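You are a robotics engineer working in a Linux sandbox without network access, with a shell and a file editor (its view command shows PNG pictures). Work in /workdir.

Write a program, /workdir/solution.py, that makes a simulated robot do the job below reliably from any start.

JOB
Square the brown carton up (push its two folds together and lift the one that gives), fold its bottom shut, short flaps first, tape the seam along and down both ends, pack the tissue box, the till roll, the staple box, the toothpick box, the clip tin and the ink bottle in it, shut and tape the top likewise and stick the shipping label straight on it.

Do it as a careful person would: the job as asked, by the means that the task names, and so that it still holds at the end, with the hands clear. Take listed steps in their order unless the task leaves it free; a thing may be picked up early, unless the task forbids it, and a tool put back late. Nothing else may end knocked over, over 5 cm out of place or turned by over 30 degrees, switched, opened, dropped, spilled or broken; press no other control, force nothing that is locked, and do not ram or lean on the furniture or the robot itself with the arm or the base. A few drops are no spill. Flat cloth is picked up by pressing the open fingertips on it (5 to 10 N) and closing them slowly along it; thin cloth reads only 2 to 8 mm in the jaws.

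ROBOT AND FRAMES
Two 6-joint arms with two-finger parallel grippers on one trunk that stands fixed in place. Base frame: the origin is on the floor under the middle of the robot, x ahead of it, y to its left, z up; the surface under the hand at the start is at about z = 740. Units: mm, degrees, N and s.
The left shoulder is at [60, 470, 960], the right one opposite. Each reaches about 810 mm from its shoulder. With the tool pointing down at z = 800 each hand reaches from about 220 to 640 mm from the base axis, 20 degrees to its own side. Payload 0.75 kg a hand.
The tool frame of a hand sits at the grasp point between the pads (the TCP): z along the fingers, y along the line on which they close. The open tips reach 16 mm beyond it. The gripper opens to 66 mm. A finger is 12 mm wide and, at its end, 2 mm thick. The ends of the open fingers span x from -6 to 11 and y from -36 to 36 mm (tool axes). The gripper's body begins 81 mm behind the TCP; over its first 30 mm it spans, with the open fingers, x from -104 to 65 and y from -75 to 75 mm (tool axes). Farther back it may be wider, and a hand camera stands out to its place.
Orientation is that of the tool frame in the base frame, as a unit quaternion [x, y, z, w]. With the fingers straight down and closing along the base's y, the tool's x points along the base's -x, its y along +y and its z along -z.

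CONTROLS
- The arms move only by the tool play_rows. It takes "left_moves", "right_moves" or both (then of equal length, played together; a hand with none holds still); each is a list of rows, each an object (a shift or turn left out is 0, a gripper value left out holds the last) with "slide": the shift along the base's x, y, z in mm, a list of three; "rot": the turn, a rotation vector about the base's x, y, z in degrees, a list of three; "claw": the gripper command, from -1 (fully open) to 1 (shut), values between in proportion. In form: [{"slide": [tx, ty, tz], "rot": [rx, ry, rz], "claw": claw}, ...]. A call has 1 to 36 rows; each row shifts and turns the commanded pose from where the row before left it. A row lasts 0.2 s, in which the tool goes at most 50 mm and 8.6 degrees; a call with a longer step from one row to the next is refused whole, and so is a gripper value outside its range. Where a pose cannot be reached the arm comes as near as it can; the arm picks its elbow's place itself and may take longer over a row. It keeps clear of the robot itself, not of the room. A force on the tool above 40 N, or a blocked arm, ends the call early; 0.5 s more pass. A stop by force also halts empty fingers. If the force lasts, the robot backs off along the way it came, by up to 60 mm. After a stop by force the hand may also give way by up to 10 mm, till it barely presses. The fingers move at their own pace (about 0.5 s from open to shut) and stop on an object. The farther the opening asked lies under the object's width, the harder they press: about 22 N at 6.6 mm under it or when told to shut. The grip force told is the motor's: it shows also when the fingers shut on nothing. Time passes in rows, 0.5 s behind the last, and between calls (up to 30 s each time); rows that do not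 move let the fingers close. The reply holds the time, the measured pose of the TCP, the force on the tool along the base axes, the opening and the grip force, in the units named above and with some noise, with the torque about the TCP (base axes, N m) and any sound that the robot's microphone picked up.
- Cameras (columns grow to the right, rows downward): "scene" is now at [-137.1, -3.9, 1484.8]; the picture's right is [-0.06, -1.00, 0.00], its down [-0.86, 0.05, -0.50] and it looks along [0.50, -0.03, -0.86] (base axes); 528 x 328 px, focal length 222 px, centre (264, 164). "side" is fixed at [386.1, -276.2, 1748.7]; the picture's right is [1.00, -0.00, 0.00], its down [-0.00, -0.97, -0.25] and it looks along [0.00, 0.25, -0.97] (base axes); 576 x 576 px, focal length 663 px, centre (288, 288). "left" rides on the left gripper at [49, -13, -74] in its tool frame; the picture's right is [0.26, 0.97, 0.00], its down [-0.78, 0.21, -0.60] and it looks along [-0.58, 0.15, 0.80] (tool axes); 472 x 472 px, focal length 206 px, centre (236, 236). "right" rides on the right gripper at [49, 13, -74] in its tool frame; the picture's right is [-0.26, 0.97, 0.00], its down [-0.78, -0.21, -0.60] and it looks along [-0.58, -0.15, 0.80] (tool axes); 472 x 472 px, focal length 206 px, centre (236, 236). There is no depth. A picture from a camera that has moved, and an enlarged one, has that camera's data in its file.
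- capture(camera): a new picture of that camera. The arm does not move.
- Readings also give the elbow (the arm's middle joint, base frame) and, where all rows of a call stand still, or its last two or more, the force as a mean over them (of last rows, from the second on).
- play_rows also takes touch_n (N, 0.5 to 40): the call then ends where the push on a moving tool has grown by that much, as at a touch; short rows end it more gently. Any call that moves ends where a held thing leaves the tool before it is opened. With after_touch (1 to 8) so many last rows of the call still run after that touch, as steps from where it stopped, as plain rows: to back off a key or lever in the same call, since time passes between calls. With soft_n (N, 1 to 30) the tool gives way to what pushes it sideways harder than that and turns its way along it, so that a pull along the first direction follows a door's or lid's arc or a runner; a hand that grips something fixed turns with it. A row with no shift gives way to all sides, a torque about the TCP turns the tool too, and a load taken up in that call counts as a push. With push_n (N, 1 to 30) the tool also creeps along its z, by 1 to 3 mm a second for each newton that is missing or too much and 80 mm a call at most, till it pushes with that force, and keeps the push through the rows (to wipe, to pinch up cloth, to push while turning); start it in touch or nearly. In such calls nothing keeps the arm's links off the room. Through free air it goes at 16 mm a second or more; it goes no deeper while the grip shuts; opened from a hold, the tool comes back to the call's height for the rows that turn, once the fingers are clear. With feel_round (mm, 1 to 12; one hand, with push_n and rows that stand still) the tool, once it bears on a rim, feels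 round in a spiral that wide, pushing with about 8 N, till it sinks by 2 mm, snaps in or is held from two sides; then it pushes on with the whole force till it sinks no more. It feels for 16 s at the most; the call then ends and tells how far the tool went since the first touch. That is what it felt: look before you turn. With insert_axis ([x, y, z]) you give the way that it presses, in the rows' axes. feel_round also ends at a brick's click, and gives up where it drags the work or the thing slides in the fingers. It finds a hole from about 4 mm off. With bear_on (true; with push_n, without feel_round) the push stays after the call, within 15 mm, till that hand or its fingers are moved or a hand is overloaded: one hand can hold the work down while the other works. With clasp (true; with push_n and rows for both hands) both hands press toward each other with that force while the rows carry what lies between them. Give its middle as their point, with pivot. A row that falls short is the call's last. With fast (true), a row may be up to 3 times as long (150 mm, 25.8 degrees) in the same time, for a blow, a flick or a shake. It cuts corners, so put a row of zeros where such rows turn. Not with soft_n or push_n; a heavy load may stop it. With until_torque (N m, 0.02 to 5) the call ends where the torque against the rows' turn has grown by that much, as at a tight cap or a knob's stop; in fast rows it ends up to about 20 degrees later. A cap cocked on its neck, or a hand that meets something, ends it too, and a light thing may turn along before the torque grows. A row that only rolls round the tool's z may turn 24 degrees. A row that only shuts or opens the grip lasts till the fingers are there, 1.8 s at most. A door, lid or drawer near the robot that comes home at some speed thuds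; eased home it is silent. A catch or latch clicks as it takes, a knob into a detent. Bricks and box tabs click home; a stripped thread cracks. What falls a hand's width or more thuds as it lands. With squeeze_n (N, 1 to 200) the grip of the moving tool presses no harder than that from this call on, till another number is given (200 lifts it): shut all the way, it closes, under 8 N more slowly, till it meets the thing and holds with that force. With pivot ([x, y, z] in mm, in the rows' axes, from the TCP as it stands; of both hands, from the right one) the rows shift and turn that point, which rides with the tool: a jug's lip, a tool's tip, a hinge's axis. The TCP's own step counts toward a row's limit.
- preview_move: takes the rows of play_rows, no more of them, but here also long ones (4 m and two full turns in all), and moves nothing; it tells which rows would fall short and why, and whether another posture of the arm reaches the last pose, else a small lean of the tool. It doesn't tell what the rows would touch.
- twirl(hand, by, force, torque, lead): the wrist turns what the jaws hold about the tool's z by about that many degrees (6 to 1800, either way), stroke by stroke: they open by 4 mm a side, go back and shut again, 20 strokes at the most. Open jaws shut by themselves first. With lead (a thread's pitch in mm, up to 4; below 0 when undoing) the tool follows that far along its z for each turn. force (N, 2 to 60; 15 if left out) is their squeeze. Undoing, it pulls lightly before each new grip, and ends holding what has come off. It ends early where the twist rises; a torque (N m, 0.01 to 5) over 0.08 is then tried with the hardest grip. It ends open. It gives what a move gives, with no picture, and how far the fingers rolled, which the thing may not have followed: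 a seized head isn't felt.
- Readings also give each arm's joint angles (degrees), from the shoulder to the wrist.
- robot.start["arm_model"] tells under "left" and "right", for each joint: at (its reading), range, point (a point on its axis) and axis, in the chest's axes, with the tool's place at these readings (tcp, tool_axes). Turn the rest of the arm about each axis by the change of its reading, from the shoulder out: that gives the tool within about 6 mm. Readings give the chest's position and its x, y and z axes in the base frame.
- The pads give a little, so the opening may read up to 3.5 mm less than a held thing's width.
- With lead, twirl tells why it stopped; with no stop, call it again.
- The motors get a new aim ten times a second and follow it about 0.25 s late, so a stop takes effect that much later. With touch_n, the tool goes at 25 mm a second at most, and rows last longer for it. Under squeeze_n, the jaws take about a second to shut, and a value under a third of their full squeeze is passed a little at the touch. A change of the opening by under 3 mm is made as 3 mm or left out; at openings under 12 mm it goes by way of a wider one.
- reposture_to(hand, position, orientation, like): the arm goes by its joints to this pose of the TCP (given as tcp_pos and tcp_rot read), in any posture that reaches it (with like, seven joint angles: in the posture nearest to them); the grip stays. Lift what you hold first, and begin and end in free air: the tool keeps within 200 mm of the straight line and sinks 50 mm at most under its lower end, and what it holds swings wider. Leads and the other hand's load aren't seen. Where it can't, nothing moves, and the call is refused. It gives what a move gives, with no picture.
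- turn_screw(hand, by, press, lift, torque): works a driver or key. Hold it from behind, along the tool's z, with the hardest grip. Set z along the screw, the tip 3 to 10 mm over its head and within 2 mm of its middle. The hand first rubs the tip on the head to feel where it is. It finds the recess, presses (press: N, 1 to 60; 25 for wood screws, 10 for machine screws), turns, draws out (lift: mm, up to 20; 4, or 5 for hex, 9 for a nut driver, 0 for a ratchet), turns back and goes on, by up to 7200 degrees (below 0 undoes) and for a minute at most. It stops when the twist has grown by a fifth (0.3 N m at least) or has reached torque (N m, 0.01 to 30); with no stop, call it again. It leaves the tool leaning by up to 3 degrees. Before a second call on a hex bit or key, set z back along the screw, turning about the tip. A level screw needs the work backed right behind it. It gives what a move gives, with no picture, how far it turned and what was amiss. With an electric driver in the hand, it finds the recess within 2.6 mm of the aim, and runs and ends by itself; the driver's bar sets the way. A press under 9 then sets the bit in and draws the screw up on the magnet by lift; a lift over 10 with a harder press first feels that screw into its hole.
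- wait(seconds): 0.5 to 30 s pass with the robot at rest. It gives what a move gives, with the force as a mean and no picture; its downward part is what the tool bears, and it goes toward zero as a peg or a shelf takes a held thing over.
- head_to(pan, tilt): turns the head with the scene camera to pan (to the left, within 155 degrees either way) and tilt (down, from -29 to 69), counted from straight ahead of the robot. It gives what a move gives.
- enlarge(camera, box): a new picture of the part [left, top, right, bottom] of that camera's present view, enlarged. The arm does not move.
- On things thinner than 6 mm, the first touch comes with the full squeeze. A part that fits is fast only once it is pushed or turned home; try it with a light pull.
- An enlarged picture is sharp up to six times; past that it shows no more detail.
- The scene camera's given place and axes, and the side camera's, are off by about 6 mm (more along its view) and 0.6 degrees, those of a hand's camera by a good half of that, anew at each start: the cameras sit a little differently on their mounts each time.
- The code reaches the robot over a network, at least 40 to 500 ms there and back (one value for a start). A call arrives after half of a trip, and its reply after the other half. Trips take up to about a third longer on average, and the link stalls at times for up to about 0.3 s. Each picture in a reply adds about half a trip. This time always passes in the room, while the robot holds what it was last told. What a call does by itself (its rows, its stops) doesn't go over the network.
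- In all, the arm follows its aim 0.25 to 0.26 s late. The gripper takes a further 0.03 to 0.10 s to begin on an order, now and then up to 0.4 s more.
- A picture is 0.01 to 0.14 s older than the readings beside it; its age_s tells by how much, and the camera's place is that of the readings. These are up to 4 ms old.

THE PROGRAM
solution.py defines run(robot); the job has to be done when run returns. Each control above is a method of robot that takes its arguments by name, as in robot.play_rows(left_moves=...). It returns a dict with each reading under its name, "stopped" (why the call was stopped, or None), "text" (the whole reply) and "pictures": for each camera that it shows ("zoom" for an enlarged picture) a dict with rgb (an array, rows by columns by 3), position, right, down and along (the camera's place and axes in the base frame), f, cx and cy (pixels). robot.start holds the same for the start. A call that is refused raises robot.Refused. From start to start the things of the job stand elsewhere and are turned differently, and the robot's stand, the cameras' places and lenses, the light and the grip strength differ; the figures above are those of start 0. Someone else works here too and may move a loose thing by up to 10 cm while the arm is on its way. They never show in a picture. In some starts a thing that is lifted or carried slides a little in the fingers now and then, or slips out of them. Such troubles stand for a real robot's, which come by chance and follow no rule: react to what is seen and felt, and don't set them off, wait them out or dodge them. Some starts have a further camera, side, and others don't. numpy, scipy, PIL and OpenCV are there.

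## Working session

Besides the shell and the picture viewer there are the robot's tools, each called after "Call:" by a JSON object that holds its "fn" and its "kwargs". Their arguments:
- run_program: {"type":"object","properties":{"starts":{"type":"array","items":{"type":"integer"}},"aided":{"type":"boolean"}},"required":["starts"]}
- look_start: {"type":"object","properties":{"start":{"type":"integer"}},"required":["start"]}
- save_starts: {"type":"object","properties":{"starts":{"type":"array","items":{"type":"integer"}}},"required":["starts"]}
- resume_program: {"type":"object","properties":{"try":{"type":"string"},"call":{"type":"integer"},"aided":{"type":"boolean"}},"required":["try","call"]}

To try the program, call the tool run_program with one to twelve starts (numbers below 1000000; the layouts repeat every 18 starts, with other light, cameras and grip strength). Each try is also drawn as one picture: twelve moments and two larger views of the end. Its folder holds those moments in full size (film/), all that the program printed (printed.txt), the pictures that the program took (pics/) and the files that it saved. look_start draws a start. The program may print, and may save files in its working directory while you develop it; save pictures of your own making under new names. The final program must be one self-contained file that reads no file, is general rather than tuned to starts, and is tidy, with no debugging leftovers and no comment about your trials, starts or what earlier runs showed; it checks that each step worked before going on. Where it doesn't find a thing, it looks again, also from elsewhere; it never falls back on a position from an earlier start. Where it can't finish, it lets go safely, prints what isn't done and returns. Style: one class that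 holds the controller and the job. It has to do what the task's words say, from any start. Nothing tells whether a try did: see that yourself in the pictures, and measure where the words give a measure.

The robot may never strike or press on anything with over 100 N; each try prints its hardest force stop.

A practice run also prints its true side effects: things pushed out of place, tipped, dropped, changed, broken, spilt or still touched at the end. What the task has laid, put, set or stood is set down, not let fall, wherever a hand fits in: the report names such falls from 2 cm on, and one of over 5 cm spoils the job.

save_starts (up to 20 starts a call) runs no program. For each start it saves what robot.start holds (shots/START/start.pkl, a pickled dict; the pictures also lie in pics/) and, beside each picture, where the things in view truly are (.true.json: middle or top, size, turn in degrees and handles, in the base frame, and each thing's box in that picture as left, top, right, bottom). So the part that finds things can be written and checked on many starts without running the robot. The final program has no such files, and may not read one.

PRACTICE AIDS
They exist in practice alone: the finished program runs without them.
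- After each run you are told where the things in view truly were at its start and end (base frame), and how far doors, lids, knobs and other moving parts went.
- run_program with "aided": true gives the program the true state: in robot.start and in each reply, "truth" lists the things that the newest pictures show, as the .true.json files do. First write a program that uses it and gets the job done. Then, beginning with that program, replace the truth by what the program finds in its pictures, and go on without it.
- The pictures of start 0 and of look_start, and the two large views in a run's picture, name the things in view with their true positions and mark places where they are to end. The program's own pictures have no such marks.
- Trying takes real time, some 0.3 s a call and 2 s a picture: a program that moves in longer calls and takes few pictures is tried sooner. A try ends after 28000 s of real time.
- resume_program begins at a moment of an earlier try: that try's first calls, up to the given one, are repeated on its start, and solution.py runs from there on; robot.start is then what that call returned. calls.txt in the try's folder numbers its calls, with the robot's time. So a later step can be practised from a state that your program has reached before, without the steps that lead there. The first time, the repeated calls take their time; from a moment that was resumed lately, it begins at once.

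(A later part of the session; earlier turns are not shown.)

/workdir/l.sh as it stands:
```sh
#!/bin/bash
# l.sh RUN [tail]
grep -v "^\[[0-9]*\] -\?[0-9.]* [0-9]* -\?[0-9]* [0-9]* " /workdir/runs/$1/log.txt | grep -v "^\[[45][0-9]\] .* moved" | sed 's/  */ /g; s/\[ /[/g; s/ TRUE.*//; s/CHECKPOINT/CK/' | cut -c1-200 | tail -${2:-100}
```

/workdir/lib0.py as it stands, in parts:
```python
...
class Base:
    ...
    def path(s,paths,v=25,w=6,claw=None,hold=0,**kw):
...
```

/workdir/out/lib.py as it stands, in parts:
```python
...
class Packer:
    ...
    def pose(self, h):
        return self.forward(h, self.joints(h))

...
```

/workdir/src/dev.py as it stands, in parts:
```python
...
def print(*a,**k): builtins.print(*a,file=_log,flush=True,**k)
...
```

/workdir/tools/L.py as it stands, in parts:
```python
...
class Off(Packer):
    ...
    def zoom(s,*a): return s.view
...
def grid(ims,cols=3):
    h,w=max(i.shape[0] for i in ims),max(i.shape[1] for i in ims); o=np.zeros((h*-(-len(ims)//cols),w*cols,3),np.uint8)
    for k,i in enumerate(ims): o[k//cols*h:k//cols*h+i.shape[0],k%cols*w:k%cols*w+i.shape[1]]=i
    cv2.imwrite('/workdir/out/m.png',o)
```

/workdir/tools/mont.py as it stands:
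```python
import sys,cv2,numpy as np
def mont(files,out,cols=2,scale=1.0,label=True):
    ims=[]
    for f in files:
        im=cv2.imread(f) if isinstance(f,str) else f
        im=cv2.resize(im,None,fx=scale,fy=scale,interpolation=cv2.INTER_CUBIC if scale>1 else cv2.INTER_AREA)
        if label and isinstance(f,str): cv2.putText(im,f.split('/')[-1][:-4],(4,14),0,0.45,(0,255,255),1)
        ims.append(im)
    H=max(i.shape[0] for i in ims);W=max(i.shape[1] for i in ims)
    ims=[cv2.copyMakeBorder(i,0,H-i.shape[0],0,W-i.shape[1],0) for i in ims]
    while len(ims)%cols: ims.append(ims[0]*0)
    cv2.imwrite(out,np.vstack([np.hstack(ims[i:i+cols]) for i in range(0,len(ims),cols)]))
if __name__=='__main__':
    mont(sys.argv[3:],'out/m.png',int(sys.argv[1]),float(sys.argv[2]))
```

Call:
{"fn": "run_program", "kwargs": {"starts": [59,60,63,64,65,67,68,70,71,72], "aided": true}}

```text
start 59: the program ran to its end; ended at 1532 s after 869 calls; force stops 0; side effects: none; picture: runs/113_start59/film.png
truly, at the start (base frame, mm): tissue box middle [482.0, 43.0, 768.0], turned -178.0 degrees; brown carton inside top [445.0, -181.0, 823.0], turned -91.0 degrees; till roll middle [477.0, 199.0, 776.0], turned 92.0 degrees; staple box middle [579.0, 46.0, 761.0], turned -178.0 degrees; toothpick box middle [574.0, 202.0, 763.0], turned -178.0 degrees; clip tin middle [576.0, 124.0, 762.0], turned 92.0 degrees; ink bottle middle [479.0, 121.0, 779.0], turned 92.0 degrees; shipping label middle [365.0, 117.0, 823.0], turned 92.0 degrees; label feeder middle [339.0, 116.0, 785.0], turned 92.0 degrees; goods board middle [445.0, 119.0, 744.0], turned 92.0 degrees; brown carton left bottom flap middle [402.0, -156.0, 748.0], turned to 0.0 degrees (shut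 90.0, open 0.0); brown carton front bottom flap middle [398.0, -181.0, 742.0], turned to 0.0 degrees (shut 90.0, open 0.0); brown carton left wall middle [489.0, -156.0, 748.0], turned to 2.0 degrees (shut 90.0, open 0.0); brown carton back bottom flap middle [396.0, -341.0, 751.0], turned to 0.0 degrees (shut 90.0, open 0.0); brown carton back wall middle [488.0, -341.0, 751.0], turned to 178.0 degrees (shut 90.0, open 0.0); brown carton left top flap middle [577.0, -157.0, 748.0], turned to 0.0 degrees (shut 90.0, open 0.0)
truly, at the end (base frame, mm): brown carton middle [471.0, -191.0, 792.0], turned -78.0 degrees; tissue box middle [430.0, -257.0, 767.0], turned -30.0 degrees; brown carton inside top [391.0, -208.0, 748.0], turned -78.0 degrees; till roll middle [419.0, -138.0, 776.0], turned 48.0 degrees; staple box middle [351.0, -167.0, 760.0], turned 145.0 degrees; toothpick box middle [353.0, -164.0, 788.0], turned 145.0 degrees; clip tin middle [432.0, -257.0, 801.0], turned -38.0 degrees; ink bottle middle [344.0, -224.0, 775.0], turned -129.0 degrees; shipping label middle [348.0, -190.0, 845.0], turned -167.0 degrees; red tape gun middle [408.0, -597.0, 777.0], turned 5.0 degrees; tape gun board middle [423.0, -598.0, 744.0], turned -86.0 degrees; brown carton right top flap middle [405.0, -274.0, 839.0], turned to 90.0 degrees (shut 90.0, open 0.0); brown carton right wall middle [414.0, -313.0, 792.0], turned to 89.5 degrees (shut 90.0, open 0.0); brown carton back top flap middle [351.0, -218.0, 843.0], turned to 90.3 degrees (shut 90.0, open 0.0); brown carton back wall middle [311.0, -227.0, 792.0], turned to 90.5 degrees (shut 90.0, open 0.0); brown carton front top flap middle [431.0, -199.0, 843.0], turned to 90.2 degrees (shut 90.0, open 0.0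)
truly, parts that move: brown carton left bottom flap turns from 90 (shut) to 0 (open) degrees: 0 at the start, 0 to 101.5 on the way, 89.7 at the end; brown carton front bottom flap turns from 90 (shut) to 0 (open) degrees: 0 at the start, -1.5 to 90.3 on the way, 90 at the end; brown carton left wall turns from 90 (shut) to 0 (open) degrees: 2 at the start, 2 to 135 on the way, 89.5 at the end; brown carton back bottom flap turns from 90 (shut) to 0 (open) degrees: 0 at the start, -7.1 to 90.3 on the way, 90 at the end; brown carton back wall turns from 90 (shut) to 0 (open) degrees: 178 at the start, 45 to 178 on the way, 90.5 at the end; brown carton left top flap turns from 90 (shut) to 0 (open) degrees: 0 at the start, -2 to 99.6 on the way, 90 at the end; brown carton back top flap turns from 90 (shut) to 0 (open) degrees: 0 at the start, 0 to 90.3 on the way, 90.3 at the end; brown carton right bottom flap turns from 90 (shut) to 0 (open) degrees: -0 at the start, -0 to 105.6 on the way, 89.7 at the end

start 60: the program ran to its end; ended at 651 s after 392 calls; force stops 0; side effects: tc staples is still touched; picture: runs/113_start60/film.png
truly, at the start (base frame, mm): brown carton middle [451.0, -121.0, 742.0], turned -82.0 degrees; tissue box middle [427.0, 228.0, 768.0], turned 2.0 degrees; brown carton inside top [407.0, -127.0, 823.0], turned -82.0 degrees; till roll middle [433.0, 73.0, 776.0], turned -88.0 degrees; staple box middle [330.0, 225.0, 761.0], turned 2.0 degrees; toothpick box middle [336.0, 69.0, 763.0], turned 2.0 degrees; clip tin middle [333.0, 147.0, 762.0], turned -88.0 degrees; ink bottle middle [430.0, 150.0, 779.0], turned -88.0 degrees; shipping label middle [545.0, 155.0, 823.0], turned -88.0 degrees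; goods board middle [465.0, 152.0, 744.0], turned -88.0 degrees; label feeder middle [571.0, 156.0, 785.0], turned -88.0 degrees; brown carton left bottom flap middle [361.0, -108.0, 748.0], turned to 0.0 degrees (shut 90.0, open 0.0); brown carton front bottom flap middle [361.0, -133.0, 742.0], turned to 0.0 degrees (shut 90.0, open 0.0); brown carton left wall middle [448.0, -96.0, 748.0], turned to 2.0 degrees (shut 90.0, open 0.0); brown carton back bottom flap middle [383.0, -292.0, 751.0], turned to 0.0 degrees (shut 90.0, open 0.0); brown carton left top flap middle [534.0, -84.0, 748.0], turned to 0.0 degrees (shut 90.0, open 0.0)
truly, at the end (base frame, mm): brown carton middle [497.0, -268.0, 792.0], turned -95.0 degrees; tissue box middle [427.0, 229.0, 768.0], turned 2.0 degrees; brown carton inside top [416.0, -262.0, 748.0], turned -95.0 degrees; till roll middle [433.0, 73.0, 776.0], turned -88.0 degrees; staple box middle [340.0, -107.0, 834.0], turned -39.0 degrees; toothpick box middle [336.0, 69.0, 763.0], turned 2.0 degrees; clip tin middle [333.0, 147.0, 762.0], turned -88.0 degrees; ink bottle middle [430.0, 151.0, 779.0], turned -88.0 degrees; shipping label middle [545.0, 155.0, 823.0], turned -88.0 degrees; brown carton left top flap middle [425.0, -156.0, 880.0], turned to -0.0 degrees (shut 90.0, open 0.0); brown carton left wall middle [425.0, -156.0, 792.0], turned to 89.5 degrees (shut 90.0, open 0.0); brown carton back top flap middle [335.0, -256.0, 884.0], turned to 1.2 degrees (shut 90.0, open 0.0); brown carton back wall middle [334.0, -256.0, 792.0], turned to 90.5 degrees (shut 90.0, open 0.0); brown carton left bottom flap middle [422.0, -196.0, 746.0], turned to 89.9 degrees (shut 90.0, open 0.0); brown carton back bottom flap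 middle [375.0, -259.0, 742.0], turned to 90.2 degrees (shut 90.0, open 0.0); brown carton front bottom flap middle [457.0, -265.0, 742.0], turned to 90.2 degrees (shut 90.0, open 0.0)
truly, parts that move: brown carton left bottom flap turns from 90 (shut) to 0 (open) degrees: 0 at the start, -0.1 to 102.9 on the way, 89.9 at the end; brown carton front bottom flap turns from 90 (shut) to 0 (open) degrees: 0 at the start, -0.8 to 90.3 on the way, 90.2 at the end; brown carton left wall turns from 90 (shut) to 0 (open) degrees: 2 at the start, 2 to 135 on the way, 89.5 at the end; brown carton back bottom flap turns from 90 (shut) to 0 (open) degrees: 0 at the start, -9.2 to 90.3 on the way, 90.2 at the end; brown carton left top flap turns from 90 (shut) to 0 (open) degrees: 0 at the start, 0 to 0 on the way, -0 at the end; brown carton back wall turns from 90 (shut) to 0 (open) degrees: 178 at the start, 45 to 178 on the way, 90.5 at the end; brown carton right bottom flap turns from 90 (shut) to 0 (open) degrees: -0 at the start, -0 to 101.9 on the way, 89.9 at the end; brown carton front top flap turns from 90 (shut) to 0 (open) degrees: 0 at the start, -4.8 to 0.3 on the way, 0.3 at the end

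start 63: the program ran to its end; ended at 308 s after 128 calls; force stops 0; side effects: tc carton back bottom is still touched; picture: runs/113_start63/film.png
truly, at the start (base frame, mm): brown carton middle [448.0, -75.0, 742.0], turned -72.0 degrees; tissue box middle [557.0, 157.0, 768.0], turned -172.0 degrees; brown carton inside top [406.0, -89.0, 823.0], turned -72.0 degrees; till roll middle [536.0, 312.0, 776.0], turned 98.0 degrees; staple box middle [653.0, 170.0, 761.0], turned -172.0 degrees; toothpick box middle [632.0, 325.0, 763.0], turned -172.0 degrees; clip tin middle [642.0, 247.0, 762.0], turned 98.0 degrees; ink bottle middle [546.0, 235.0, 779.0], turned 98.0 degrees; shipping label middle [432.0, 219.0, 823.0], turned 98.0 degrees; brown carton left bottom flap middle [357.0, -79.0, 748.0], turned to 0.0 degrees (shut 90.0, open 0.0); brown carton front bottom flap middle [362.0, -104.0, 742.0], turned to 0.0 degrees (shut 90.0, open 0.0); brown carton left wall middle [440.0, -51.0, 748.0], turned to 2.0 degrees (shut 90.0, open 0.0); label feeder middle [407.0, 216.0, 785.0], turned 98.0 degrees; brown carton back bottom flap middle [412.0, -256.0, 751.0], turned to 0.0 degrees (shut 90.0, open 0.0); brown carton left top flap middle [523.0, -24.0, 748.0], turned to 0.0 degrees (shut 90.0, open 0.0); brown carton front top flap middle [535.0, -46.0, 742.0], turned to 0.0 degrees (shut 90.0, open 0.0)
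truly, at the end (base frame, mm): brown carton middle [368.0, -153.0, 863.0], turned -79.0 degrees; tissue box middle [557.0, 157.0, 768.0], turned -172.0 degrees; brown carton inside top [429.0, -142.0, 933.0], turned -79.0 degrees; till roll middle [536.0, 312.0, 776.0], turned 98.0 degrees; staple box middle [653.0, 170.0, 761.0], turned -172.0 degrees; toothpick box middle [632.0, 325.0, 763.0], turned -172.0 degrees; clip tin middle [642.0, 247.0, 762.0], turned 98.0 degrees; ink bottle middle [546.0, 235.0, 779.0], turned 98.0 degrees; shipping label middle [432.0, 219.0, 823.0], turned 98.0 degrees; brown carton back bottom flap middle [487.0, -204.0, 998.0], turned to 1.2 degrees (shut 90.0, open 0.0); brown carton right bottom flap middle [433.0, -287.0, 970.0], turned to -1.4 degrees (shut 90.0, open 0.0); brown carton back wall middle [518.0, -198.0, 912.0], turned to 117.0 degrees (shut 90.0, open 0.0); brown carton left bottom flap middle [395.0, -76.0, 970.0], turned to 0.0 degrees (shut 90.0, open 0.0); brown carton front bottom flap middle [339.0, -159.0, 950.0], turned to -0.0 degrees (shut 90.0, open 0.0); brown carton right wall middle [462.0, -281.0, 887.0], turned to 63.0 degrees (shut 90.0, open 0.0); brown carton left wall middle [424.0, -71.0, 888.0], turned to 63.0 degrees (shut 90.0, open 0.0)
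truly, parts that move: brown carton left bottom flap turns from 90 (shut) to 0 (open) degrees: 0 at the start, 0 to 0 on the way, 0 at the end; brown carton front bottom flap turns from 90 (shut) to 0 (open) degrees: 0 at the start, 0 to 0 on the way, -0 at the end; brown carton left wall turns from 90 (shut) to 0 (open) degrees: 2 at the start, 2 to 135 on the way, 63 at the end; brown carton back bottom flap turns from 90 (shut) to 0 (open) degrees: 0 at the start, -7.2 to 9.1 on the way, 1.2 at the end; brown carton left top flap turns from 90 (shut) to 0 (open) degrees: 0 at the start, 0 to 0 on the way, 0 at the end; brown carton front top flap turns from 90 (shut) to 0 (open) degrees: 0 at the start, 0 to 0 on the way, -0 at the end; brown carton back wall turns from 90 (shut) to 0 (open) degrees: 178 at the start, 45 to 178 on the way, 117 at the end; brown carton back top flap turns from 90 (shut) to 0 (open) degrees: 0 at the start, 0 to 0 on the way, 0 at the end

start 64: the program ran to its end; ended at 296 s after 146 calls; force stops 0; side effects: none; picture: runs/113_start64/film.png
truly, at the start (base frame, mm): tissue box middle [453.0, 236.0, 768.0], turned 7.0 degrees; brown carton inside top [436.0, -119.0, 823.0], turned -101.0 degrees; till roll middle [473.0, 81.0, 776.0], turned -83.0 degrees; staple box middle [357.0, 224.0, 761.0], turned 7.0 degrees; toothpick box middle [377.0, 69.0, 763.0], turned 7.0 degrees; clip tin middle [367.0, 146.0, 762.0], turned -83.0 degrees; ink bottle middle [463.0, 159.0, 779.0], turned -83.0 degrees; shipping label middle [577.0, 173.0, 823.0], turned -83.0 degrees; brown carton left bottom flap middle [399.0, -87.0, 748.0], turned to 0.0 degrees (shut 90.0, open 0.0); brown carton front bottom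 flap middle [390.0, -110.0, 742.0], turned to 0.0 degrees (shut 90.0, open 0.0); brown carton back bottom flap middle [359.0, -267.0, 751.0], turned to 0.0 degrees (shut 90.0, open 0.0); brown carton left wall middle [484.0, -103.0, 748.0], turned to 2.0 degrees (shut 90.0, open 0.0); brown carton back wall middle [449.0, -285.0, 751.0], turned to 178.0 degrees (shut 90.0, open 0.0); goods board middle [498.0, 163.0, 744.0], turned -83.0 degrees; brown carton left top flap middle [570.0, -120.0, 748.0], turned to 0.0 degrees (shut 90.0, open 0.0); label feeder middle [603.0, 176.0, 785.0], turned -83.0 degrees
truly, at the end (base frame, mm): brown carton middle [363.0, -185.0, 852.0], turned -72.0 degrees; tissue box middle [453.0, 236.0, 768.0], turned 7.0 degrees; brown carton inside top [409.0, -170.0, 932.0], turned -72.0 degrees; till roll middle [473.0, 81.0, 776.0], turned -83.0 degrees; staple box middle [357.0, 224.0, 761.0], turned 7.0 degrees; toothpick box middle [377.0, 69.0, 763.0], turned 7.0 degrees; clip tin middle [367.0, 146.0, 762.0], turned -83.0 degrees; ink bottle middle [463.0, 159.0, 779.0], turned -83.0 degrees; shipping label middle [577.0, 173.0, 823.0], turned -83.0 degrees; brown carton back bottom flap middle [463.0, -203.0, 1010.0], turned to -0.5 degrees (shut 90.0, open 0.0); brown carton back wall middle [506.0, -189.0, 931.0], turned to 107.7 degrees (shut 90.0, open 0.0); brown carton left bottom flap middle [360.0, -99.0, 968.0], turned to 0.3 degrees (shut 90.0, open 0.0); brown carton right bottom flap middle [425.0, -303.0, 967.0], turned to -0.7 degrees (shut 90.0, open 0.0); brown carton front bottom flap middle [319.0, -199.0, 931.0], turned to -0.0 degrees (shut 90.0, open 0.0); brown carton left wall middle [402.0, -85.0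, 892.0], turned to 72.3 degrees (shut 90.0, open 0.0); brown carton right wall middle [467.0, -289.0, 891.0], turned to 72.3 degrees (shut 90.0, open 0.0)
truly, parts that move: brown carton left bottom flap turns from 90 (shut) to 0 (open) degrees: 0 at the start, 0 to 0.4 on the way, 0.3 at the end; brown carton front bottom flap turns from 90 (shut) to 0 (open) degrees: 0 at the start, 0 to 0 on the way, -0 at the end; brown carton back bottom flap turns from 90 (shut) to 0 (open) degrees: 0 at the start, -7.5 to 10.1 on the way, -0.5 at the end; brown carton left wall turns from 90 (shut) to 0 (open) degrees: 2 at the start, 2 to 135 on the way, 72.3 at the end; brown carton back wall turns from 90 (shut) to 0 (open) degrees: 178 at the start, 45 to 178 on the way, 107.7 at the end; brown carton left top flap turns from 90 (shut) to 0 (open) degrees: 0 at the start, -0.6 to 0 on the way, -0.6 at the end; brown carton back top flap turns from 90 (shut) to 0 (open) degrees: 0 at the start, -1.4 to 0 on the way, -1.1 at the end; brown carton right bottom flap turns from 90 (shut) to 0 (open) degrees: -0 at the start, -0.7 to -0 on the way, -0.7 at the end

start 65: the program ran to its end; ended at 422 s after 233 calls; force stops 0; side effects: tc carton front bottom is still touched; tc gun is still touched; picture: runs/113_start65/film.png
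truly, at the start (base frame, mm): tissue box middle [579.0, 96.0, 768.0], turned -159.0 degrees; brown carton inside top [471.0, -133.0, 823.0], turned -98.0 degrees; till roll middle [523.0, 242.0, 776.0], turned 111.0 degrees; staple box middle [670.0, 131.0, 761.0], turned -159.0 degrees; toothpick box middle [614.0, 276.0, 763.0], turned -159.0 degrees; clip tin middle [642.0, 204.0, 762.0], turned 111.0 degrees; ink bottle middle [551.0, 169.0, 779.0], turned 111.0 degrees; shipping label middle [444.0, 128.0, 823.0], turned 111.0 degrees; brown carton left bottom flap middle [432.0, -103.0, 748.0], turned to 0.0 degrees (shut 90.0, open 0.0); brown carton front bottom flap middle [425.0, -127.0, 742.0], turned to 0.0 degrees (shut 90.0, open 0.0); brown carton back bottom flap middle [403.0, -286.0, 751.0], turned to 0.0 degrees (shut 90.0, open 0.0); brown carton left wall middle [519.0, -115.0, 748.0], turned to 2.0 degrees (shut 90.0, open 0.0); label feeder middle [419.0, 119.0, 785.0], turned 111.0 degrees; brown carton back wall middle [494.0, -298.0, 751.0], turned to 178.0 degrees (shut 90.0, open 0.0); brown carton left top flap middle [605.0, -126.0, 748.0], turned to 0.0 degrees (shut 90.0, open 0.0); brown carton front top flap middle [606.0, -152.0, 742.0], turned to 0.0 degrees (shut 90.0, open 0.0)
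truly, at the end (base frame, mm): brown carton middle [280.0, -205.0, 871.0], turned -87.0 degrees; tissue box middle [579.0, 96.0, 768.0], turned -159.0 degrees; brown carton inside top [361.0, -201.0, 916.0], turned -87.0 degrees; till roll middle [523.0, 242.0, 776.0], turned 111.0 degrees; staple box middle [670.0, 131.0, 761.0], turned -159.0 degrees; toothpick box middle [614.0, 276.0, 763.0], turned -159.0 degrees; clip tin middle [642.0, 204.0, 762.0], turned 111.0 degrees; ink bottle middle [551.0, 169.0, 779.0], turned 111.0 degrees; shipping label middle [444.0, 128.0, 823.0], turned 111.0 degrees; brown carton front bottom flap middle [320.0, -203.0, 922.0], turned to 90.3 degrees (shut 90.0, open 0.0); brown carton left bottom flap middle [356.0, -138.0, 918.0], turned to 90.0 degrees (shut 90.0, open 0.0); brown carton left wall middle [356.0, -97.0, 871.0], turned to 87.6 degrees (shut 90.0, open 0.0); brown carton back bottom flap middle [411.0, -204.0, 946.0], turned to 53.3 degrees (shut 90.0, open 0.0); brown carton right bottom flap middle [367.0, -270.0, 918.0], turned to 90.0 degrees (shut 90.0, open 0.0); red tape gun middle [355.0, -30.0, 1056.0], turned 38.0 degrees; brown carton front top flap middle [280.0, -205.0, 780.0], turned to 0.4 degrees (shut 90.0, open 0.0)
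truly, parts that move: brown carton left bottom flap turns from 90 (shut) to 0 (open) degrees: 0 at the start, 0 to 101.2 on the way, 90 at the end; brown carton front bottom flap turns from 90 (shut) to 0 (open) degrees: 0 at the start, -1.5 to 90.3 on the way, 90.3 at the end; brown carton back bottom flap turns from 90 (shut) to 0 (open) degrees: 0 at the start, -8.5 to 90.3 on the way, 53.3 at the end; brown carton left wall turns from 90 (shut) to 0 (open) degrees: 2 at the start, 2 to 135 on the way, 87.6 at the end; brown carton back wall turns from 90 (shut) to 0 (open) degrees: 178 at the start, 45 to 178 on the way, 90.2 at the end; brown carton left top flap turns from 90 (shut) to 0 (open) degrees: 0 at the start, -0.3 to 0 on the way, -0.3 at the end; brown carton front top flap turns from 90 (shut) to 0 (open) degrees: 0 at the start, -0.9 to 0.4 on the way, 0.4 at the end; brown carton right bottom flap turns from 90 (shut) to 0 (open) degrees: -0 at the start, -0.1 to 103.1 on the way, 90 at the end

start 67: the program ran to its end; ended at 866 s after 451 calls; force stops 0; side effects: none; picture: runs/113_start67/film.png
truly, at the start (base frame, mm): brown carton middle [510.0, -205.0, 742.0], turned -99.0 degrees; tissue box middle [664.0, 107.0, 768.0], turned -115.0 degrees; brown carton inside top [466.0, -198.0, 823.0], turned -99.0 degrees; till roll middle [522.0, 172.0, 776.0], turned 155.0 degrees; staple box middle [704.0, 195.0, 761.0], turned -115.0 degrees; toothpick box middle [563.0, 260.0, 763.0], turned -115.0 degrees; clip tin middle [634.0, 228.0, 762.0], turned 155.0 degrees; ink bottle middle [593.0, 139.0, 779.0], turned 155.0 degrees; shipping label middle [545.0, 35.0, 823.0], turned 155.0 degrees; label feeder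 middle [534.0, 11.0, 785.0], turned 155.0 degrees; brown carton left bottom flap middle [427.0, -167.0, 748.0], turned to 0.0 degrees (shut 90.0, open 0.0); brown carton front bottom flap middle [420.0, -191.0, 742.0], turned to 0.0 degrees (shut 90.0, open 0.0); goods board middle [578.0, 108.0, 744.0], turned 155.0 degrees; brown carton left wall middle [514.0, -180.0, 748.0], turned to 2.0 degrees (shut 90.0, open 0.0); brown carton back bottom flap middle [396.0, -349.0, 751.0], turned to 0.0 degrees (shut 90.0, open 0.0)
truly, at the end (base frame, mm): brown carton middle [492.0, -365.0, 792.0], turned -95.0 degrees; tissue box middle [664.0, 107.0, 768.0], turned -115.0 degrees; brown carton inside top [411.0, -358.0, 748.0], turned -95.0 degrees; till roll middle [522.0, 172.0, 776.0], turned 155.0 degrees; staple box middle [733.0, 190.0, 761.0], turned -78.0 degrees; toothpick box middle [563.0, 260.0, 763.0], turned -115.0 degrees; clip tin middle [577.0, 414.0, 754.0], turned -135.0 degrees; ink bottle middle [519.0, 476.0, 771.0], turned 166.0 degrees; shipping label middle [545.0, 35.0, 823.0], turned 155.0 degrees; brown carton right top flap middle [401.0, -465.0, 880.0], turned to 0.0 degrees (shut 90.0, open 0.0); brown carton back top flap middle [330.0, -352.0, 884.0], turned to 1.2 degrees (shut 90.0, open 0.0); brown carton right wall middle [400.0, -465.0, 792.0], turned to 89.1 degrees (shut 90.0, open 0.0); brown carton front top flap middle [492.0, -365.0, 884.0], turned to 0.4 degrees (shut 90.0, open 0.0); brown carton back wall middle [329.0, -352.0, 792.0], turned to 90.9 degrees (shut 90.0, open 0.0); red tape gun middle [451.0, -596.0, 777.0], turned 14.0 degrees; brown carton right bottom flap middle [404.0, -424.0, 746.0], turned to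 89.9 degrees (shut 90.0, open 0.0)
truly, parts that move: brown carton left bottom flap turns from 90 (shut) to 0 (open) degrees: 0 at the start, 0 to 93.5 on the way, 89.9 at the end; brown carton front bottom flap turns from 90 (shut) to 0 (open) degrees: 0 at the start, -1.8 to 90.3 on the way, 90.2 at the end; brown carton left wall turns from 90 (shut) to 0 (open) degrees: 2 at the start, 2 to 135 on the way, 89.1 at the end; brown carton back bottom flap turns from 90 (shut) to 0 (open) degrees: 0 at the start, -7.1 to 90.3 on the way, 90.2 at the end; brown carton back wall turns from 90 (shut) to 0 (open) degrees: 178 at the start, 45 to 178 on the way, 90.9 at the end; brown carton back top flap turns from 90 (shut) to 0 (open) degrees: 0 at the start, 0 to 3 on the way, 1.2 at the end; brown carton right bottom flap turns from 90 (shut) to 0 (open) degrees: -0 at the start, -0 to 103 on the way, 89.9 at the end; brown carton left top flap turns from 90 (shut) to 0 (open) degrees: 0 at the start, 0 to 0 on the way, -0 at the end

start 68: the program ran to its end; ended at 1496 s after 893 calls; force stops 0; side effects: none; picture: runs/113_start68/film.png
truly, at the start (base frame, mm): brown carton middle [451.0, -82.0, 742.0], turned -97.0 degrees; tissue box middle [400.0, 284.0, 768.0], turned 33.0 degrees; brown carton inside top [406.0, -76.0, 823.0], turned -97.0 degrees; till roll middle [484.0, 153.0, 776.0], turned -57.0 degrees; staple box middle [319.0, 232.0, 761.0], turned 33.0 degrees; toothpick box middle [402.0, 101.0, 763.0], turned 33.0 degrees; clip tin middle [361.0, 166.0, 762.0], turned -57.0 degrees; ink bottle middle [442.0, 218.0, 779.0], turned -57.0 degrees; shipping label middle [539.0, 280.0, 823.0], turned -57.0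 degrees; brown carton left bottom flap middle [367.0, -46.0, 748.0], turned to 0.0 degrees (shut 90.0, open 0.0); brown carton front bottom flap middle [360.0, -70.0, 742.0], turned to 0.0 degrees (shut 90.0, open 0.0); brown carton left wall middle [454.0, -57.0, 748.0], turned to 2.0 degrees (shut 90.0, open 0.0); brown carton back bottom flap middle [339.0, -229.0, 751.0], turned to 0.0 degrees (shut 90.0, open 0.0); goods board middle [472.0, 237.0, 744.0], turned -57.0 degrees; brown carton back wall middle [430.0, -241.0, 751.0], turned to 178.0 degrees (shut 90.0, open 0.0); label feeder middle [561.0, 294.0, 785.0], turned -57.0 degrees
truly, at the end (base frame, mm): brown carton middle [459.0, -198.0, 792.0], turned -86.0 degrees; tissue box middle [408.0, -259.0, 767.0], turned 141.0 degrees; brown carton inside top [377.0, -204.0, 748.0], turned -86.0 degrees; till roll middle [410.0, -145.0, 776.0], turned 128.0 degrees; staple box middle [346.0, -159.0, 760.0], turned 137.0 degrees; toothpick box middle [351.0, -159.0, 788.0], turned 136.0 degrees; clip tin middle [407.0, -258.0, 801.0], turned 42.0 degrees; ink bottle middle [328.0, -214.0, 775.0], turned -107.0 degrees; shipping label middle [336.0, -184.0, 845.0], turned -176.0 degrees; red tape gun middle [416.0, -464.0, 777.0], turned -19.0 degrees; tape gun board middle [428.0, -472.0, 744.0], turned -108.0 degrees; brown carton right top flap middle [381.0, -273.0, 839.0], turned to 90.0 degrees (shut 90.0, open 0.0); brown carton right wall middle [385.0, -314.0, 792.0], turned to 88.0 degrees (shut 90.0, open 0.0); brown carton back top flap middle [337.0, -213.0, 843.0], turned to 90.2 degrees (shut 90.0, open 0.0); brown carton front top flap middle [418.0, -201.0, 843.0], turned to 90.2 degrees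 (shut 90.0, open 0.0); brown carton back wall middle [296.0, -216.0, 792.0], turned to 92.0 degrees (shut 90.0, open 0.0)
truly, parts that move: brown carton left bottom flap turns from 90 (shut) to 0 (open) degrees: 0 at the start, -0.1 to 99.7 on the way, 89.7 at the end; brown carton front bottom flap turns from 90 (shut) to 0 (open) degrees: 0 at the start, -1.5 to 90.3 on the way, 90 at the end; brown carton left wall turns from 90 (shut) to 0 (open) degrees: 2 at the start, 2 to 135 on the way, 88 at the end; brown carton back bottom flap turns from 90 (shut) to 0 (open) degrees: 0 at the start, -8.7 to 90.3 on the way, 90 at the end; brown carton back wall turns from 90 (shut) to 0 (open) degrees: 178 at the start, 45 to 178 on the way, 92 at the end; brown carton right bottom flap turns from 90 (shut) to 0 (open) degrees: -0 at the start, -0 to 104 on the way, 89.7 at the end; brown carton left top flap turns from 90 (shut) to 0 (open) degrees: 0 at the start, -1.2 to 97.8 on the way, 90 at the end; brown carton front top flap turns from 90 (shut) to 0 (open) degrees: 0 at the start, -7.1 to 90.3 on the way, 90.2 at the end

start 70: the program ran to its end; ended at 675 s after 382 calls; force stops 0; side effects: tc carton front bottom is still touched; tc gun is still touched; picture: runs/113_start70/film.png
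truly, at the start (base frame, mm): tissue box middle [549.0, 165.0, 768.0], turned -105.0 degrees; brown carton inside top [495.0, -169.0, 823.0], turned -109.0 degrees; till roll middle [398.0, 206.0, 776.0], turned 165.0 degrees; staple box middle [574.0, 259.0, 761.0], turned -105.0 degrees; toothpick box middle [423.0, 300.0, 763.0], turned -105.0 degrees; clip tin middle [499.0, 279.0, 762.0], turned 165.0 degrees; ink bottle middle [473.0, 186.0, 779.0], turned 165.0 degrees; shipping label middle [443.0, 75.0, 823.0], turned 165.0 degrees; brown carton left bottom flap middle [463.0, -132.0, 748.0], turned to 0.0 degrees (shut 90.0, open 0.0); brown carton front bottom flap middle [451.0, -154.0, 742.0], turned to 0.0 degrees (shut 90.0, open 0.0); label feeder middle [437.0, 50.0, 785.0], turned 165.0 degrees; brown carton back bottom flap middle [400.0, -306.0, 751.0], turned to 0.0 degrees (shut 90.0, open 0.0); goods board middle [464.0, 152.0, 744.0], turned 165.0 degrees; brown carton left wall middle [545.0, -159.0, 748.0], turned to 2.0 degrees (shut 90.0, open 0.0); brown carton back wall middle [487.0, -335.0, 751.0], turned to 178.0 degrees (shut 90.0, open 0.0); brown carton left top flap middle [628.0, -187.0, 748.0], turned to 0.0 degrees (shut 90.0, open 0.0)
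truly, at the end (base frame, mm): tissue box middle [549.0, 165.0, 768.0], turned -105.0 degrees; brown carton inside top [397.0, -199.0, 916.0], turned -90.0 degrees; till roll middle [398.0, 206.0, 776.0], turned 165.0 degrees; staple box middle [574.0, 259.0, 761.0], turned -105.0 degrees; toothpick box middle [423.0, 300.0, 763.0], turned -105.0 degrees; clip tin middle [499.0, 279.0, 762.0], turned 165.0 degrees; ink bottle middle [473.0, 186.0, 779.0], turned 165.0 degrees; shipping label middle [443.0, 75.0, 823.0], turned 165.0 degrees; brown carton front bottom flap middle [356.0, -199.0, 922.0], turned to 90.3 degrees (shut 90.0, open 0.0); brown carton left bottom flap middle [396.0, -136.0, 918.0], turned to 90.0 degrees (shut 90.0, open 0.0); brown carton left wall middle [398.0, -95.0, 871.0], turned to 87.6 degrees (shut 90.0, open 0.0); red tape gun middle [406.0, -318.0, 1100.0], turned 97.0 degrees; brown carton right bottom flap middle [398.0, -268.0, 918.0], turned to 90.0 degrees (shut 90.0, open 0.0); brown carton back bottom flap middle [454.0, -206.0, 954.0], turned to 38.0 degrees (shut 90.0, open 0.0); brown carton front top flap middle [317.0, -198.0, 780.0], turned to 3.1 degrees (shut 90.0, open 0.0); brown carton back wall middle [479.0, -206.0, 871.0], turned to 92.4 degrees (shut 90.0, open 0.0)
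truly, parts that move: brown carton left bottom flap turns from 90 (shut) to 0 (open) degrees: 0 at the start, 0 to 97.3 on the way, 90 at the end; brown carton front bottom flap turns from 90 (shut) to 0 (open) degrees: 0 at the start, -2.8 to 90.3 on the way, 90.3 at the end; brown carton back bottom flap turns from 90 (shut) to 0 (open) degrees: 0 at the start, -7.9 to 90.3 on the way, 38 at the end; brown carton left wall turns from 90 (shut) to 0 (open) degrees: 2 at the start, 2 to 134.7 on the way, 87.6 at the end; brown carton back wall turns from 90 (shut) to 0 (open) degrees: 178 at the start, 45.3 to 178 on the way, 92.4 at the end; brown carton left top flap turns from 90 (shut) to 0 (open) degrees: 0 at the start, 0 to 0 on the way, 0 at the end; brown carton back top flap turns from 90 (shut) to 0 (open) degrees: 0 at the start, 0 to 4.1 on the way, 1.9 at the end; brown carton right bottom flap turns from 90 (shut) to 0 (open) degrees: -0 at the start, -0 to 104.9 on the way, 90 at the end

start 71: the program ran to its end; ended at 1643 s after 937 calls; force stops 1, the hardest at 55 N; side effects: none; picture: runs/113_start71/film.png
truly, at the start (base frame, mm): tissue box middle [423.0, 228.0, 768.0], turned 3.0 degrees; brown carton inside top [448.0, -116.0, 823.0], turned -88.0 degrees; till roll middle [431.0, 73.0, 776.0], turned -87.0 degrees; staple box middle [326.0, 224.0, 761.0], turned 3.0 degrees; toothpick box middle [334.0, 68.0, 763.0], turned 3.0 degrees; clip tin middle [330.0, 146.0, 762.0], turned -87.0 degrees; ink bottle middle [427.0, 151.0, 779.0], turned -87.0 degrees; shipping label middle [541.0, 156.0, 823.0], turned -87.0 degrees; brown carton left bottom flap middle [404.0, -92.0, 748.0], turned to 0.0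 degrees (shut 90.0, open 0.0); brown carton front bottom flap middle [401.0, -118.0, 742.0], turned to 0.0 degrees (shut 90.0, open 0.0); brown carton left wall middle [491.0, -89.0, 748.0], turned to 2.0 degrees (shut 90.0, open 0.0); brown carton back bottom flap middle [406.0, -277.0, 751.0], turned to 0.0 degrees (shut 90.0, open 0.0); goods board middle [462.0, 152.0, 744.0], turned -87.0 degrees; brown carton back wall middle [498.0, -274.0, 751.0], turned to 178.0 degrees (shut 90.0, open 0.0); brown carton left top flap middle [579.0, -86.0, 748.0], turned to 0.0 degrees (shut 90.0, open 0.0); label feeder middle [567.0, 158.0, 785.0], turned -87.0 degrees
truly, at the end (base frame, mm): brown carton middle [456.0, -204.0, 792.0], turned -87.0 degrees; tissue box middle [404.0, -264.0, 767.0], turned -40.0 degrees; brown carton inside top [375.0, -208.0, 748.0], turned -87.0 degrees; staple box middle [343.0, -160.0, 760.0], turned 136.0 degrees; clip tin middle [406.0, -263.0, 801.0], turned 164.0 degrees; ink bottle middle [324.0, -217.0, 775.0], turned -37.0 degrees; shipping label middle [336.0, -200.0, 845.0], turned -177.0 degrees; brown carton right top flap middle [377.0, -277.0, 839.0], turned to 89.9 degrees (shut 90.0, open 0.0); red tape gun middle [499.0, -487.0, 777.0], turned -7.0 degrees; brown carton right wall middle [380.0, -317.0, 792.0], turned to 87.9 degrees (shut 90.0, open 0.0); tape gun board middle [511.0, -491.0, 744.0], turned -97.0 degrees; brown carton back top flap middle [334.0, -215.0, 843.0], turned to 90.2 degrees (shut 90.0, open 0.0); brown carton front top flap middle [416.0, -206.0, 843.0], turned to 90.2 degrees (shut 90.0, open 0.0); brown carton back wall middle [293.0, -217.0, 792.0], turned to 92.1 degrees (shut 90.0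, open 0.0)
truly, parts that move: brown carton left bottom flap turns from 90 (shut) to 0 (open) degrees: 0 at the start, -0.6 to 100.6 on the way, 89.7 at the end; brown carton front bottom flap turns from 90 (shut) to 0 (open) degrees: 0 at the start, -1.5 to 90.3 on the way, 90 at the end; brown carton left wall turns from 90 (shut) to 0 (open) degrees: 2 at the start, 2 to 135 on the way, 87.9 at the end; brown carton back bottom flap turns from 90 (shut) to 0 (open) degrees: 0 at the start, -7.4 to 90.3 on the way, 90 at the end; brown carton back wall turns from 90 (shut) to 0 (open) degrees: 178 at the start, 45 to 178 on the way, 92.1 at the end; brown carton left top flap turns from 90 (shut) to 0 (open) degrees: 0 at the start, -2 to 103.4 on the way, 89.9 at the end; brown carton right bottom flap turns from 90 (shut) to 0 (open) degrees: -0 at the start, -0 to 100.8 on the way, 89.7 at the end; brown carton front top flap turns from 90 (shut) to 0 (open) degrees: 0 at the start, -7.3 to 90.3 on the way, 90.2 at the end

start 72: the program ran to its end; ended at 1315 s after 809 calls; force stops 0; side effects: none; picture: runs/113_start72/film.png
truly, at the start (base frame, mm): tissue box middle [375.0, 215.0, 768.0], turned 78.0 degrees; brown carton inside top [376.0, -68.0, 823.0], turned -102.0 degrees; till roll middle [528.0, 184.0, 776.0], turned -12.0 degrees; staple box middle [355.0, 120.0, 761.0], turned 78.0 degrees; toothpick box middle [508.0, 89.0, 763.0], turned 78.0 degrees; clip tin middle [432.0, 104.0, 762.0], turned -12.0 degrees; ink bottle middle [451.0, 199.0, 779.0], turned -12.0 degrees; shipping label middle [474.0, 312.0, 823.0], turned -12.0 degrees; brown carton left bottom flap middle [340.0, -34.0, 748.0], turned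 to 0.0 degrees (shut 90.0, open 0.0); brown carton back bottom flap middle [297.0, -214.0, 751.0], turned to 0.0 degrees (shut 90.0, open 0.0); brown carton front bottom flap middle [331.0, -58.0, 742.0], turned to 0.0 degrees (shut 90.0, open 0.0); brown carton left wall middle [425.0, -52.0, 748.0], turned to 2.0 degrees (shut 90.0, open 0.0); brown carton back wall middle [386.0, -233.0, 751.0], turned to 178.0 degrees (shut 90.0, open 0.0); goods board middle [458.0, 233.0, 744.0], turned -12.0 degrees; label feeder middle [479.0, 337.0, 785.0], turned -12.0 degrees; brown carton left top flap middle [511.0, -71.0, 748.0], turned to 0.0 degrees (shut 90.0, open 0.0)
truly, at the end (base frame, mm): brown carton middle [461.0, -199.0, 792.0], turned -85.0 degrees; tissue box middle [414.0, -254.0, 767.0], turned -38.0 degrees; brown carton inside top [380.0, -206.0, 748.0], turned -85.0 degrees; till roll middle [416.0, -141.0, 776.0], turned 176.0 degrees; staple box middle [351.0, -162.0, 760.0], turned 139.0 degrees; toothpick box middle [351.0, -162.0, 788.0], turned 138.0 degrees; clip tin middle [410.0, -255.0, 801.0], turned -109.0 degrees; ink bottle middle [333.0, -217.0, 775.0], turned -60.0 degrees; shipping label middle [337.0, -186.0, 845.0], turned -175.0 degrees; red tape gun middle [367.0, -465.0, 777.0], turned 5.0 degrees; tape gun board middle [383.0, -467.0, 744.0], turned -85.0 degrees; brown carton right top flap middle [385.0, -273.0, 839.0], turned to 90.0 degrees (shut 90.0, open 0.0); brown carton right wall middle [389.0, -314.0, 792.0], turned to 89.1 degrees (shut 90.0, open 0.0); label feeder middle [479.0, 337.0, 785.0], turned -12.0 degrees; brown carton back top flap middle [339.0, -212.0, 843.0], turned to 90.3 degrees (shut 90.0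, open 0.0); brown carton front top flap middle [421.0, -203.0, 843.0], turned to 90.2 degrees (shut 90.0, open 0.0)
truly, parts that move: brown carton left bottom flap turns from 90 (shut) to 0 (open) degrees: 0 at the start, -0.5 to 101.7 on the way, 89.7 at the end; brown carton back bottom flap turns from 90 (shut) to 0 (open) degrees: 0 at the start, -8.7 to 90.3 on the way, 90 at the end; brown carton front bottom flap turns from 90 (shut) to 0 (open) degrees: 0 at the start, -1.8 to 90.3 on the way, 90.1 at the end; brown carton left wall turns from 90 (shut) to 0 (open) degrees: 2 at the start, 2 to 135 on the way, 89.1 at the end; brown carton back wall turns from 90 (shut) to 0 (open) degrees: 178 at the start, 45 to 178 on the way, 90.9 at the end; brown carton left top flap turns from 90 (shut) to 0 (open) degrees: 0 at the start, -1.9 to 101.2 on the way, 90 at the end; brown carton back top flap turns from 90 (shut) to 0 (open) degrees: 0 at the start, -0.2 to 90.3 on the way, 90.3 at the end; brown carton right bottom flap turns from 90 (shut) to 0 (open) degrees: -0 at the start, -0 to 103.8 on the way, 89.7 at the end
```

```bash
cd /workdir; for n in 60 63 64 65 67 70; do echo "== $n"; ./l.sh 113_start$n 7; done
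```

```text
== 60
CK 334 pack t=573
[345] closer l stap [-3 4 -1 -6] q=0.56
[353] held l stap [1 -1 -1 3] q=0.59
[364] staple box [319 -23 141] q=0.62 moved 4 err [1 -4 0] z 740 tilt 0
[372] closer right staple box MOVED q=0.05
[378] staple box [342 -109 142] q=0.63x2 moved 89 err [0 -4 0] z 740 tilt 0
CRASH RuntimeError('the right arm finds no clear way') [('pack', 1904), ('pack_next', 1891), ('stow', 1877), ('carry', 1817), ('go', 949), ('route', 941)]
== 63
[63] ink bottle [547 232 0] q=0.55 moved 26 err [1 -3 82] z 748 tilt 0
CK 63 square_up t=109
[73] box L [390 -143 -83 2 0 0 0 0] q=0.66 off [6 0 2 0] err [1 -1 0 0 0 0 0 0] dz 0
prise 0.5 True ground 4.1
[101] th=135 span=150 | l e=[0 -1 -3] r=1 f=[2 0 7] op=24 | r e=[1 0 1] r=1 f=[2 -5 6] op=24
[117] grip right 3.7 14.7
CRASH RuntimeError('the carton is not to be seen') [('square_up', 1366), ('stand_at', 1352), ('stand_up', 1331), ('find_box', 2104), ('find_box', 1151)]
== 64
CK 66 square_up t=89
[77] box L [508 -175 -68 1 0 0 0 0] q=0.68 off [-1 4 2 -1] err [1 -4 0 0 0 0 0 0] dz -1
prise 0.5 True ground 3.0
[119] th=135 span=149 | l e=[1 1 7] r=1 f=[18 3 -12] op=25 | r e=[0 -1 0] r=0 f=[-2 -1 2] op=24
[130] box L [511 -195 -69 77 0 0 0 0] q=0.65x4 off [5 3 0 -1] err [2 -4 0 0 0 0 0 0] dz -0
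[135] grip right 3.7 13.9
CRASH RuntimeError('the carton is not to be seen') [('square_up', 1366), ('stand_at', 1352), ('stand_up', 1331), ('find_box', 2104), ('find_box', 1151)]
== 65
[202] grasp at [344 265 -48] lean -0 a=-25 pin [-11 -6 6] wag [0 0] q=0.60
[204] grasp at [346 266 -50] lean -0 a=-30 pin [-13 -5 5] wag [0 0] q=0.61
[206] grasp at [347 267 -50] lean -0 a=-35 pin [-13 -4 4] wag [0 0] q=0.61
[210] grasp at [139 11 69] lean 20 a=-35 pin [-23 -3 6] wag [-1 1] q=0.65
[212] grasp at [-140 9 74] lean 20 a=-35 pin [-25 -3 7] wag [-1 1] q=0.67
[216] grasp at [-138 4 -48] lean 3 a=-35 pin [-30 -3 7] wag [0 1] q=0.69
CRASH RuntimeError('the right arm does not reach [377. -101. 1246.]') [('tape', 1718), ('tape_seam', 1688), ('roll', 2133), ('roll', 1654), ('move', 813), ('follow', 2166), ('follow', 809), ('trace', 
== 67
[393] staple box [717 191 85] q=0.48 moved 17 err [-3 2 0] z 748 tilt 0
[406] staple box [741 194 103] q=0.41 moved 24 err [8 4 1] z 748 tilt 0
[412] RESYNC left [0.2 -0.9 2.7 -0.8 -1.9 -0.4]
[428] held l ink [3 -1 0 1] q=0.50
[435] RESYNC left [-0.7 0.7 -2.1 0.2 1.7 0.2]
[438] staple box [729 192 101] q=0.49 moved 11 err [-4 2 -1] z 748 tilt 0
CRASH RuntimeError('the ink bottle is not to be seen') [('pack', 1902), ('find_good', 1113), ('seek', 2097), ('seek', 1084), ('search', 1097)]
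== 70
[327] -31 -5 12 8 0 11.2 at [-29 -2 11] lean 10 a=-67 pin [-20 -3 3] wag [-1 -2] q=0.69
[337] -6 -5 12 8 0 11.2 at [-1 -4 12] lean 10 a=-71 pin [-19 -4 4] wag [-2 -2] q=0.66
[347] 19 -5 12 8 0 11.2 at [23 -5 12] lean 10 a=-76 pin [-17 -4 4] wag [-3 -1] q=0.67
[357] 44 -5 12 8 0 11.2 at [48 -6 12] lean 10 a=-83 pin [-16 -4 3] wag [-2 -1] q=0.66
[367] 69 -5 12 8 0 11.2 at [72 -7 11] lean 10 a=-89 pin [-14 -4 4] wag [-2 -1] q=0.65
[377] 94 -5 12 8 0 11.2 at [96 -6 12] lean 10 a=-98 pin [-12 -4 3] wag [-2 -1] q=0.65
CRASH RuntimeError('the right arm does not reach [413. -421. 1160.]') [('tape', 1718), ('tape_seam', 1688), ('roll', 2133), ('roll', 1654), ('move', 813), ('follow', 2166), ('follow', 809), ('trace', 
```

```bash
cd /workdir && ls runs/113_start63/pics | tail -8; tail -14 runs/113_start63/calls.txt; ls runs/113_start63/v_01* runs/113_start64/v_01*; python3 - <<'E'
exec(open('/workdir/tools/L.py').read())
ims=[]
for n in (63,64):
    fs=sorted(glob.glob(f'runs/113_start{n}/pics/*zoom.png'),key=lambda f:int(os.path.basename(f).split('_')[0]))
    ims+=[cv2.imread(f) for f in (fs[-5],fs[-4])]
grid(ims,2)
E
```

```text
153_zoom.json
153_zoom.png
155_zoom.json
155_zoom.png
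156_zoom.json
156_zoom.png
159_left.json
159_left.png
115 239.0 s enlarge
116 241.5 s play_rows
117 246.4 s play_rows
118 251.5 s play_rows
119 253.2 s play_rows
120 254.9 s play_rows
121 255.3 s enlarge
122 265.1 s enlarge
123 274.8 s enlarge
124 283.6 s enlarge
125 294.2 s play_rows
126 294.6 s capture
127 297.7 s play_rows
128 307.3 s head_to
runs/113_start63/v_0112_box.pkl
runs/113_start63/v_0115_box.pkl
runs/113_start63/v_0127_box.pkl
runs/113_start64/v_0130_box.pkl
runs/113_start64/v_0133_box.pkl
runs/113_start64/v_0145_box.pkl
```

View /workdir/out/m.png

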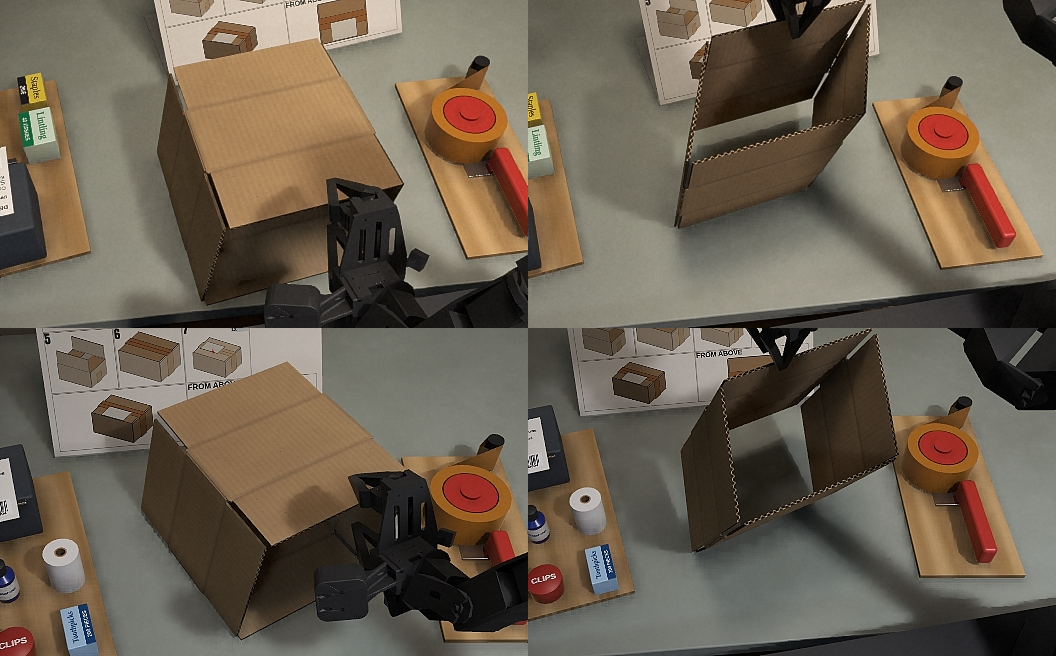

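```bash
cd /workdir && python3 - <<'E'
exec(open('/workdir/tools/L.py').read())
ims=[]
for n,k in ((63,127),(64,145)):
    o=Off(f'runs/113_start{n}/v_0{k}_box.pkl'); print({k:v for k,v in o.last.items() if k.startswith('right_') or k=='clock'}, o.pose('right')[1].round(2))
    fs=sorted(glob.glob(f'runs/113_start{n}/pics/*zoom.png'),key=lambda f:int(os.path.basename(f).split('_')[0]))
    im=cv2.imread(fs[-4]); ims.append(cv2.resize(np.clip(im[0:80,200:330]*2.5,0,255).astype(np.uint8),None,fx=4,fy=4,interpolation=cv2.INTER_CUBIC))
    print(sorted(os.listdir(f'runs/113_start{n}/film')))
    ims.append(cv2.imread(fs[-3]))
grid(ims,2)
E
```

```text
{'clock': 254.9, 'right_tcp_pos': [457.4, -198.0, 1046.6], 'right_tcp_rot': [0.802, -0.597, 0.018, 0.012], 'right_wrist_force': [-11.4, -8.0, -6.2], 'right_ft_torque': [0.1, -0.06, 0.0], 'right_opening': 36.0, 'right_gripper_force': 0.1, 'right_joint angles': [35.4, 26.5, 0.0, 55.0, -2.4, 99.2, -71.6], 'right_elbow': [212.9, -362.0, 1202.1]} [[ 0.3 -1.   0. ]
 [-1.  -0.3 -0. ]
 [ 0.  -0.  -1. ]]
['00_0s.png', '01_13s.png', '02_40s.png', '03_57s.png', '04_74s.png', '05_94s.png', '06_121s.png', '07_154s.png', '08_182s.png', '09_213s.png', '10_265s.png', '11_308s.png']
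{'clock': 244.8, 'right_tcp_pos': [448.4, -175.7, 1048.4], 'right_tcp_rot': [0.803, -0.594, 0.033, 0.031], 'right_wrist_force': [-12.4, -10.5, -6.3], 'right_ft_torque': [0.09, 0.02, -0.06], 'right_opening': 35.7, 'right_gripper_force': 0.0, 'right_joint angles': [39.1, 29.9, 0.0, 49.2, -4.8, 103.4, -69.1], 'right_elbow': [216.1, -343.0, 1190.0]} [[ 0.3 -1.   0. ]
 [-0.9 -0.3 -0.1]
 [ 0.1 -0.  -1. ]]
['00_0s.png', '01_19s.png', '02_38s.png', '03_59s.png', '04_80s.png', '05_100s.png', '06_121s.png', '07_143s.png', '08_169s.png', '09_206s.png', '10_255s.png', '11_296s.png']
```

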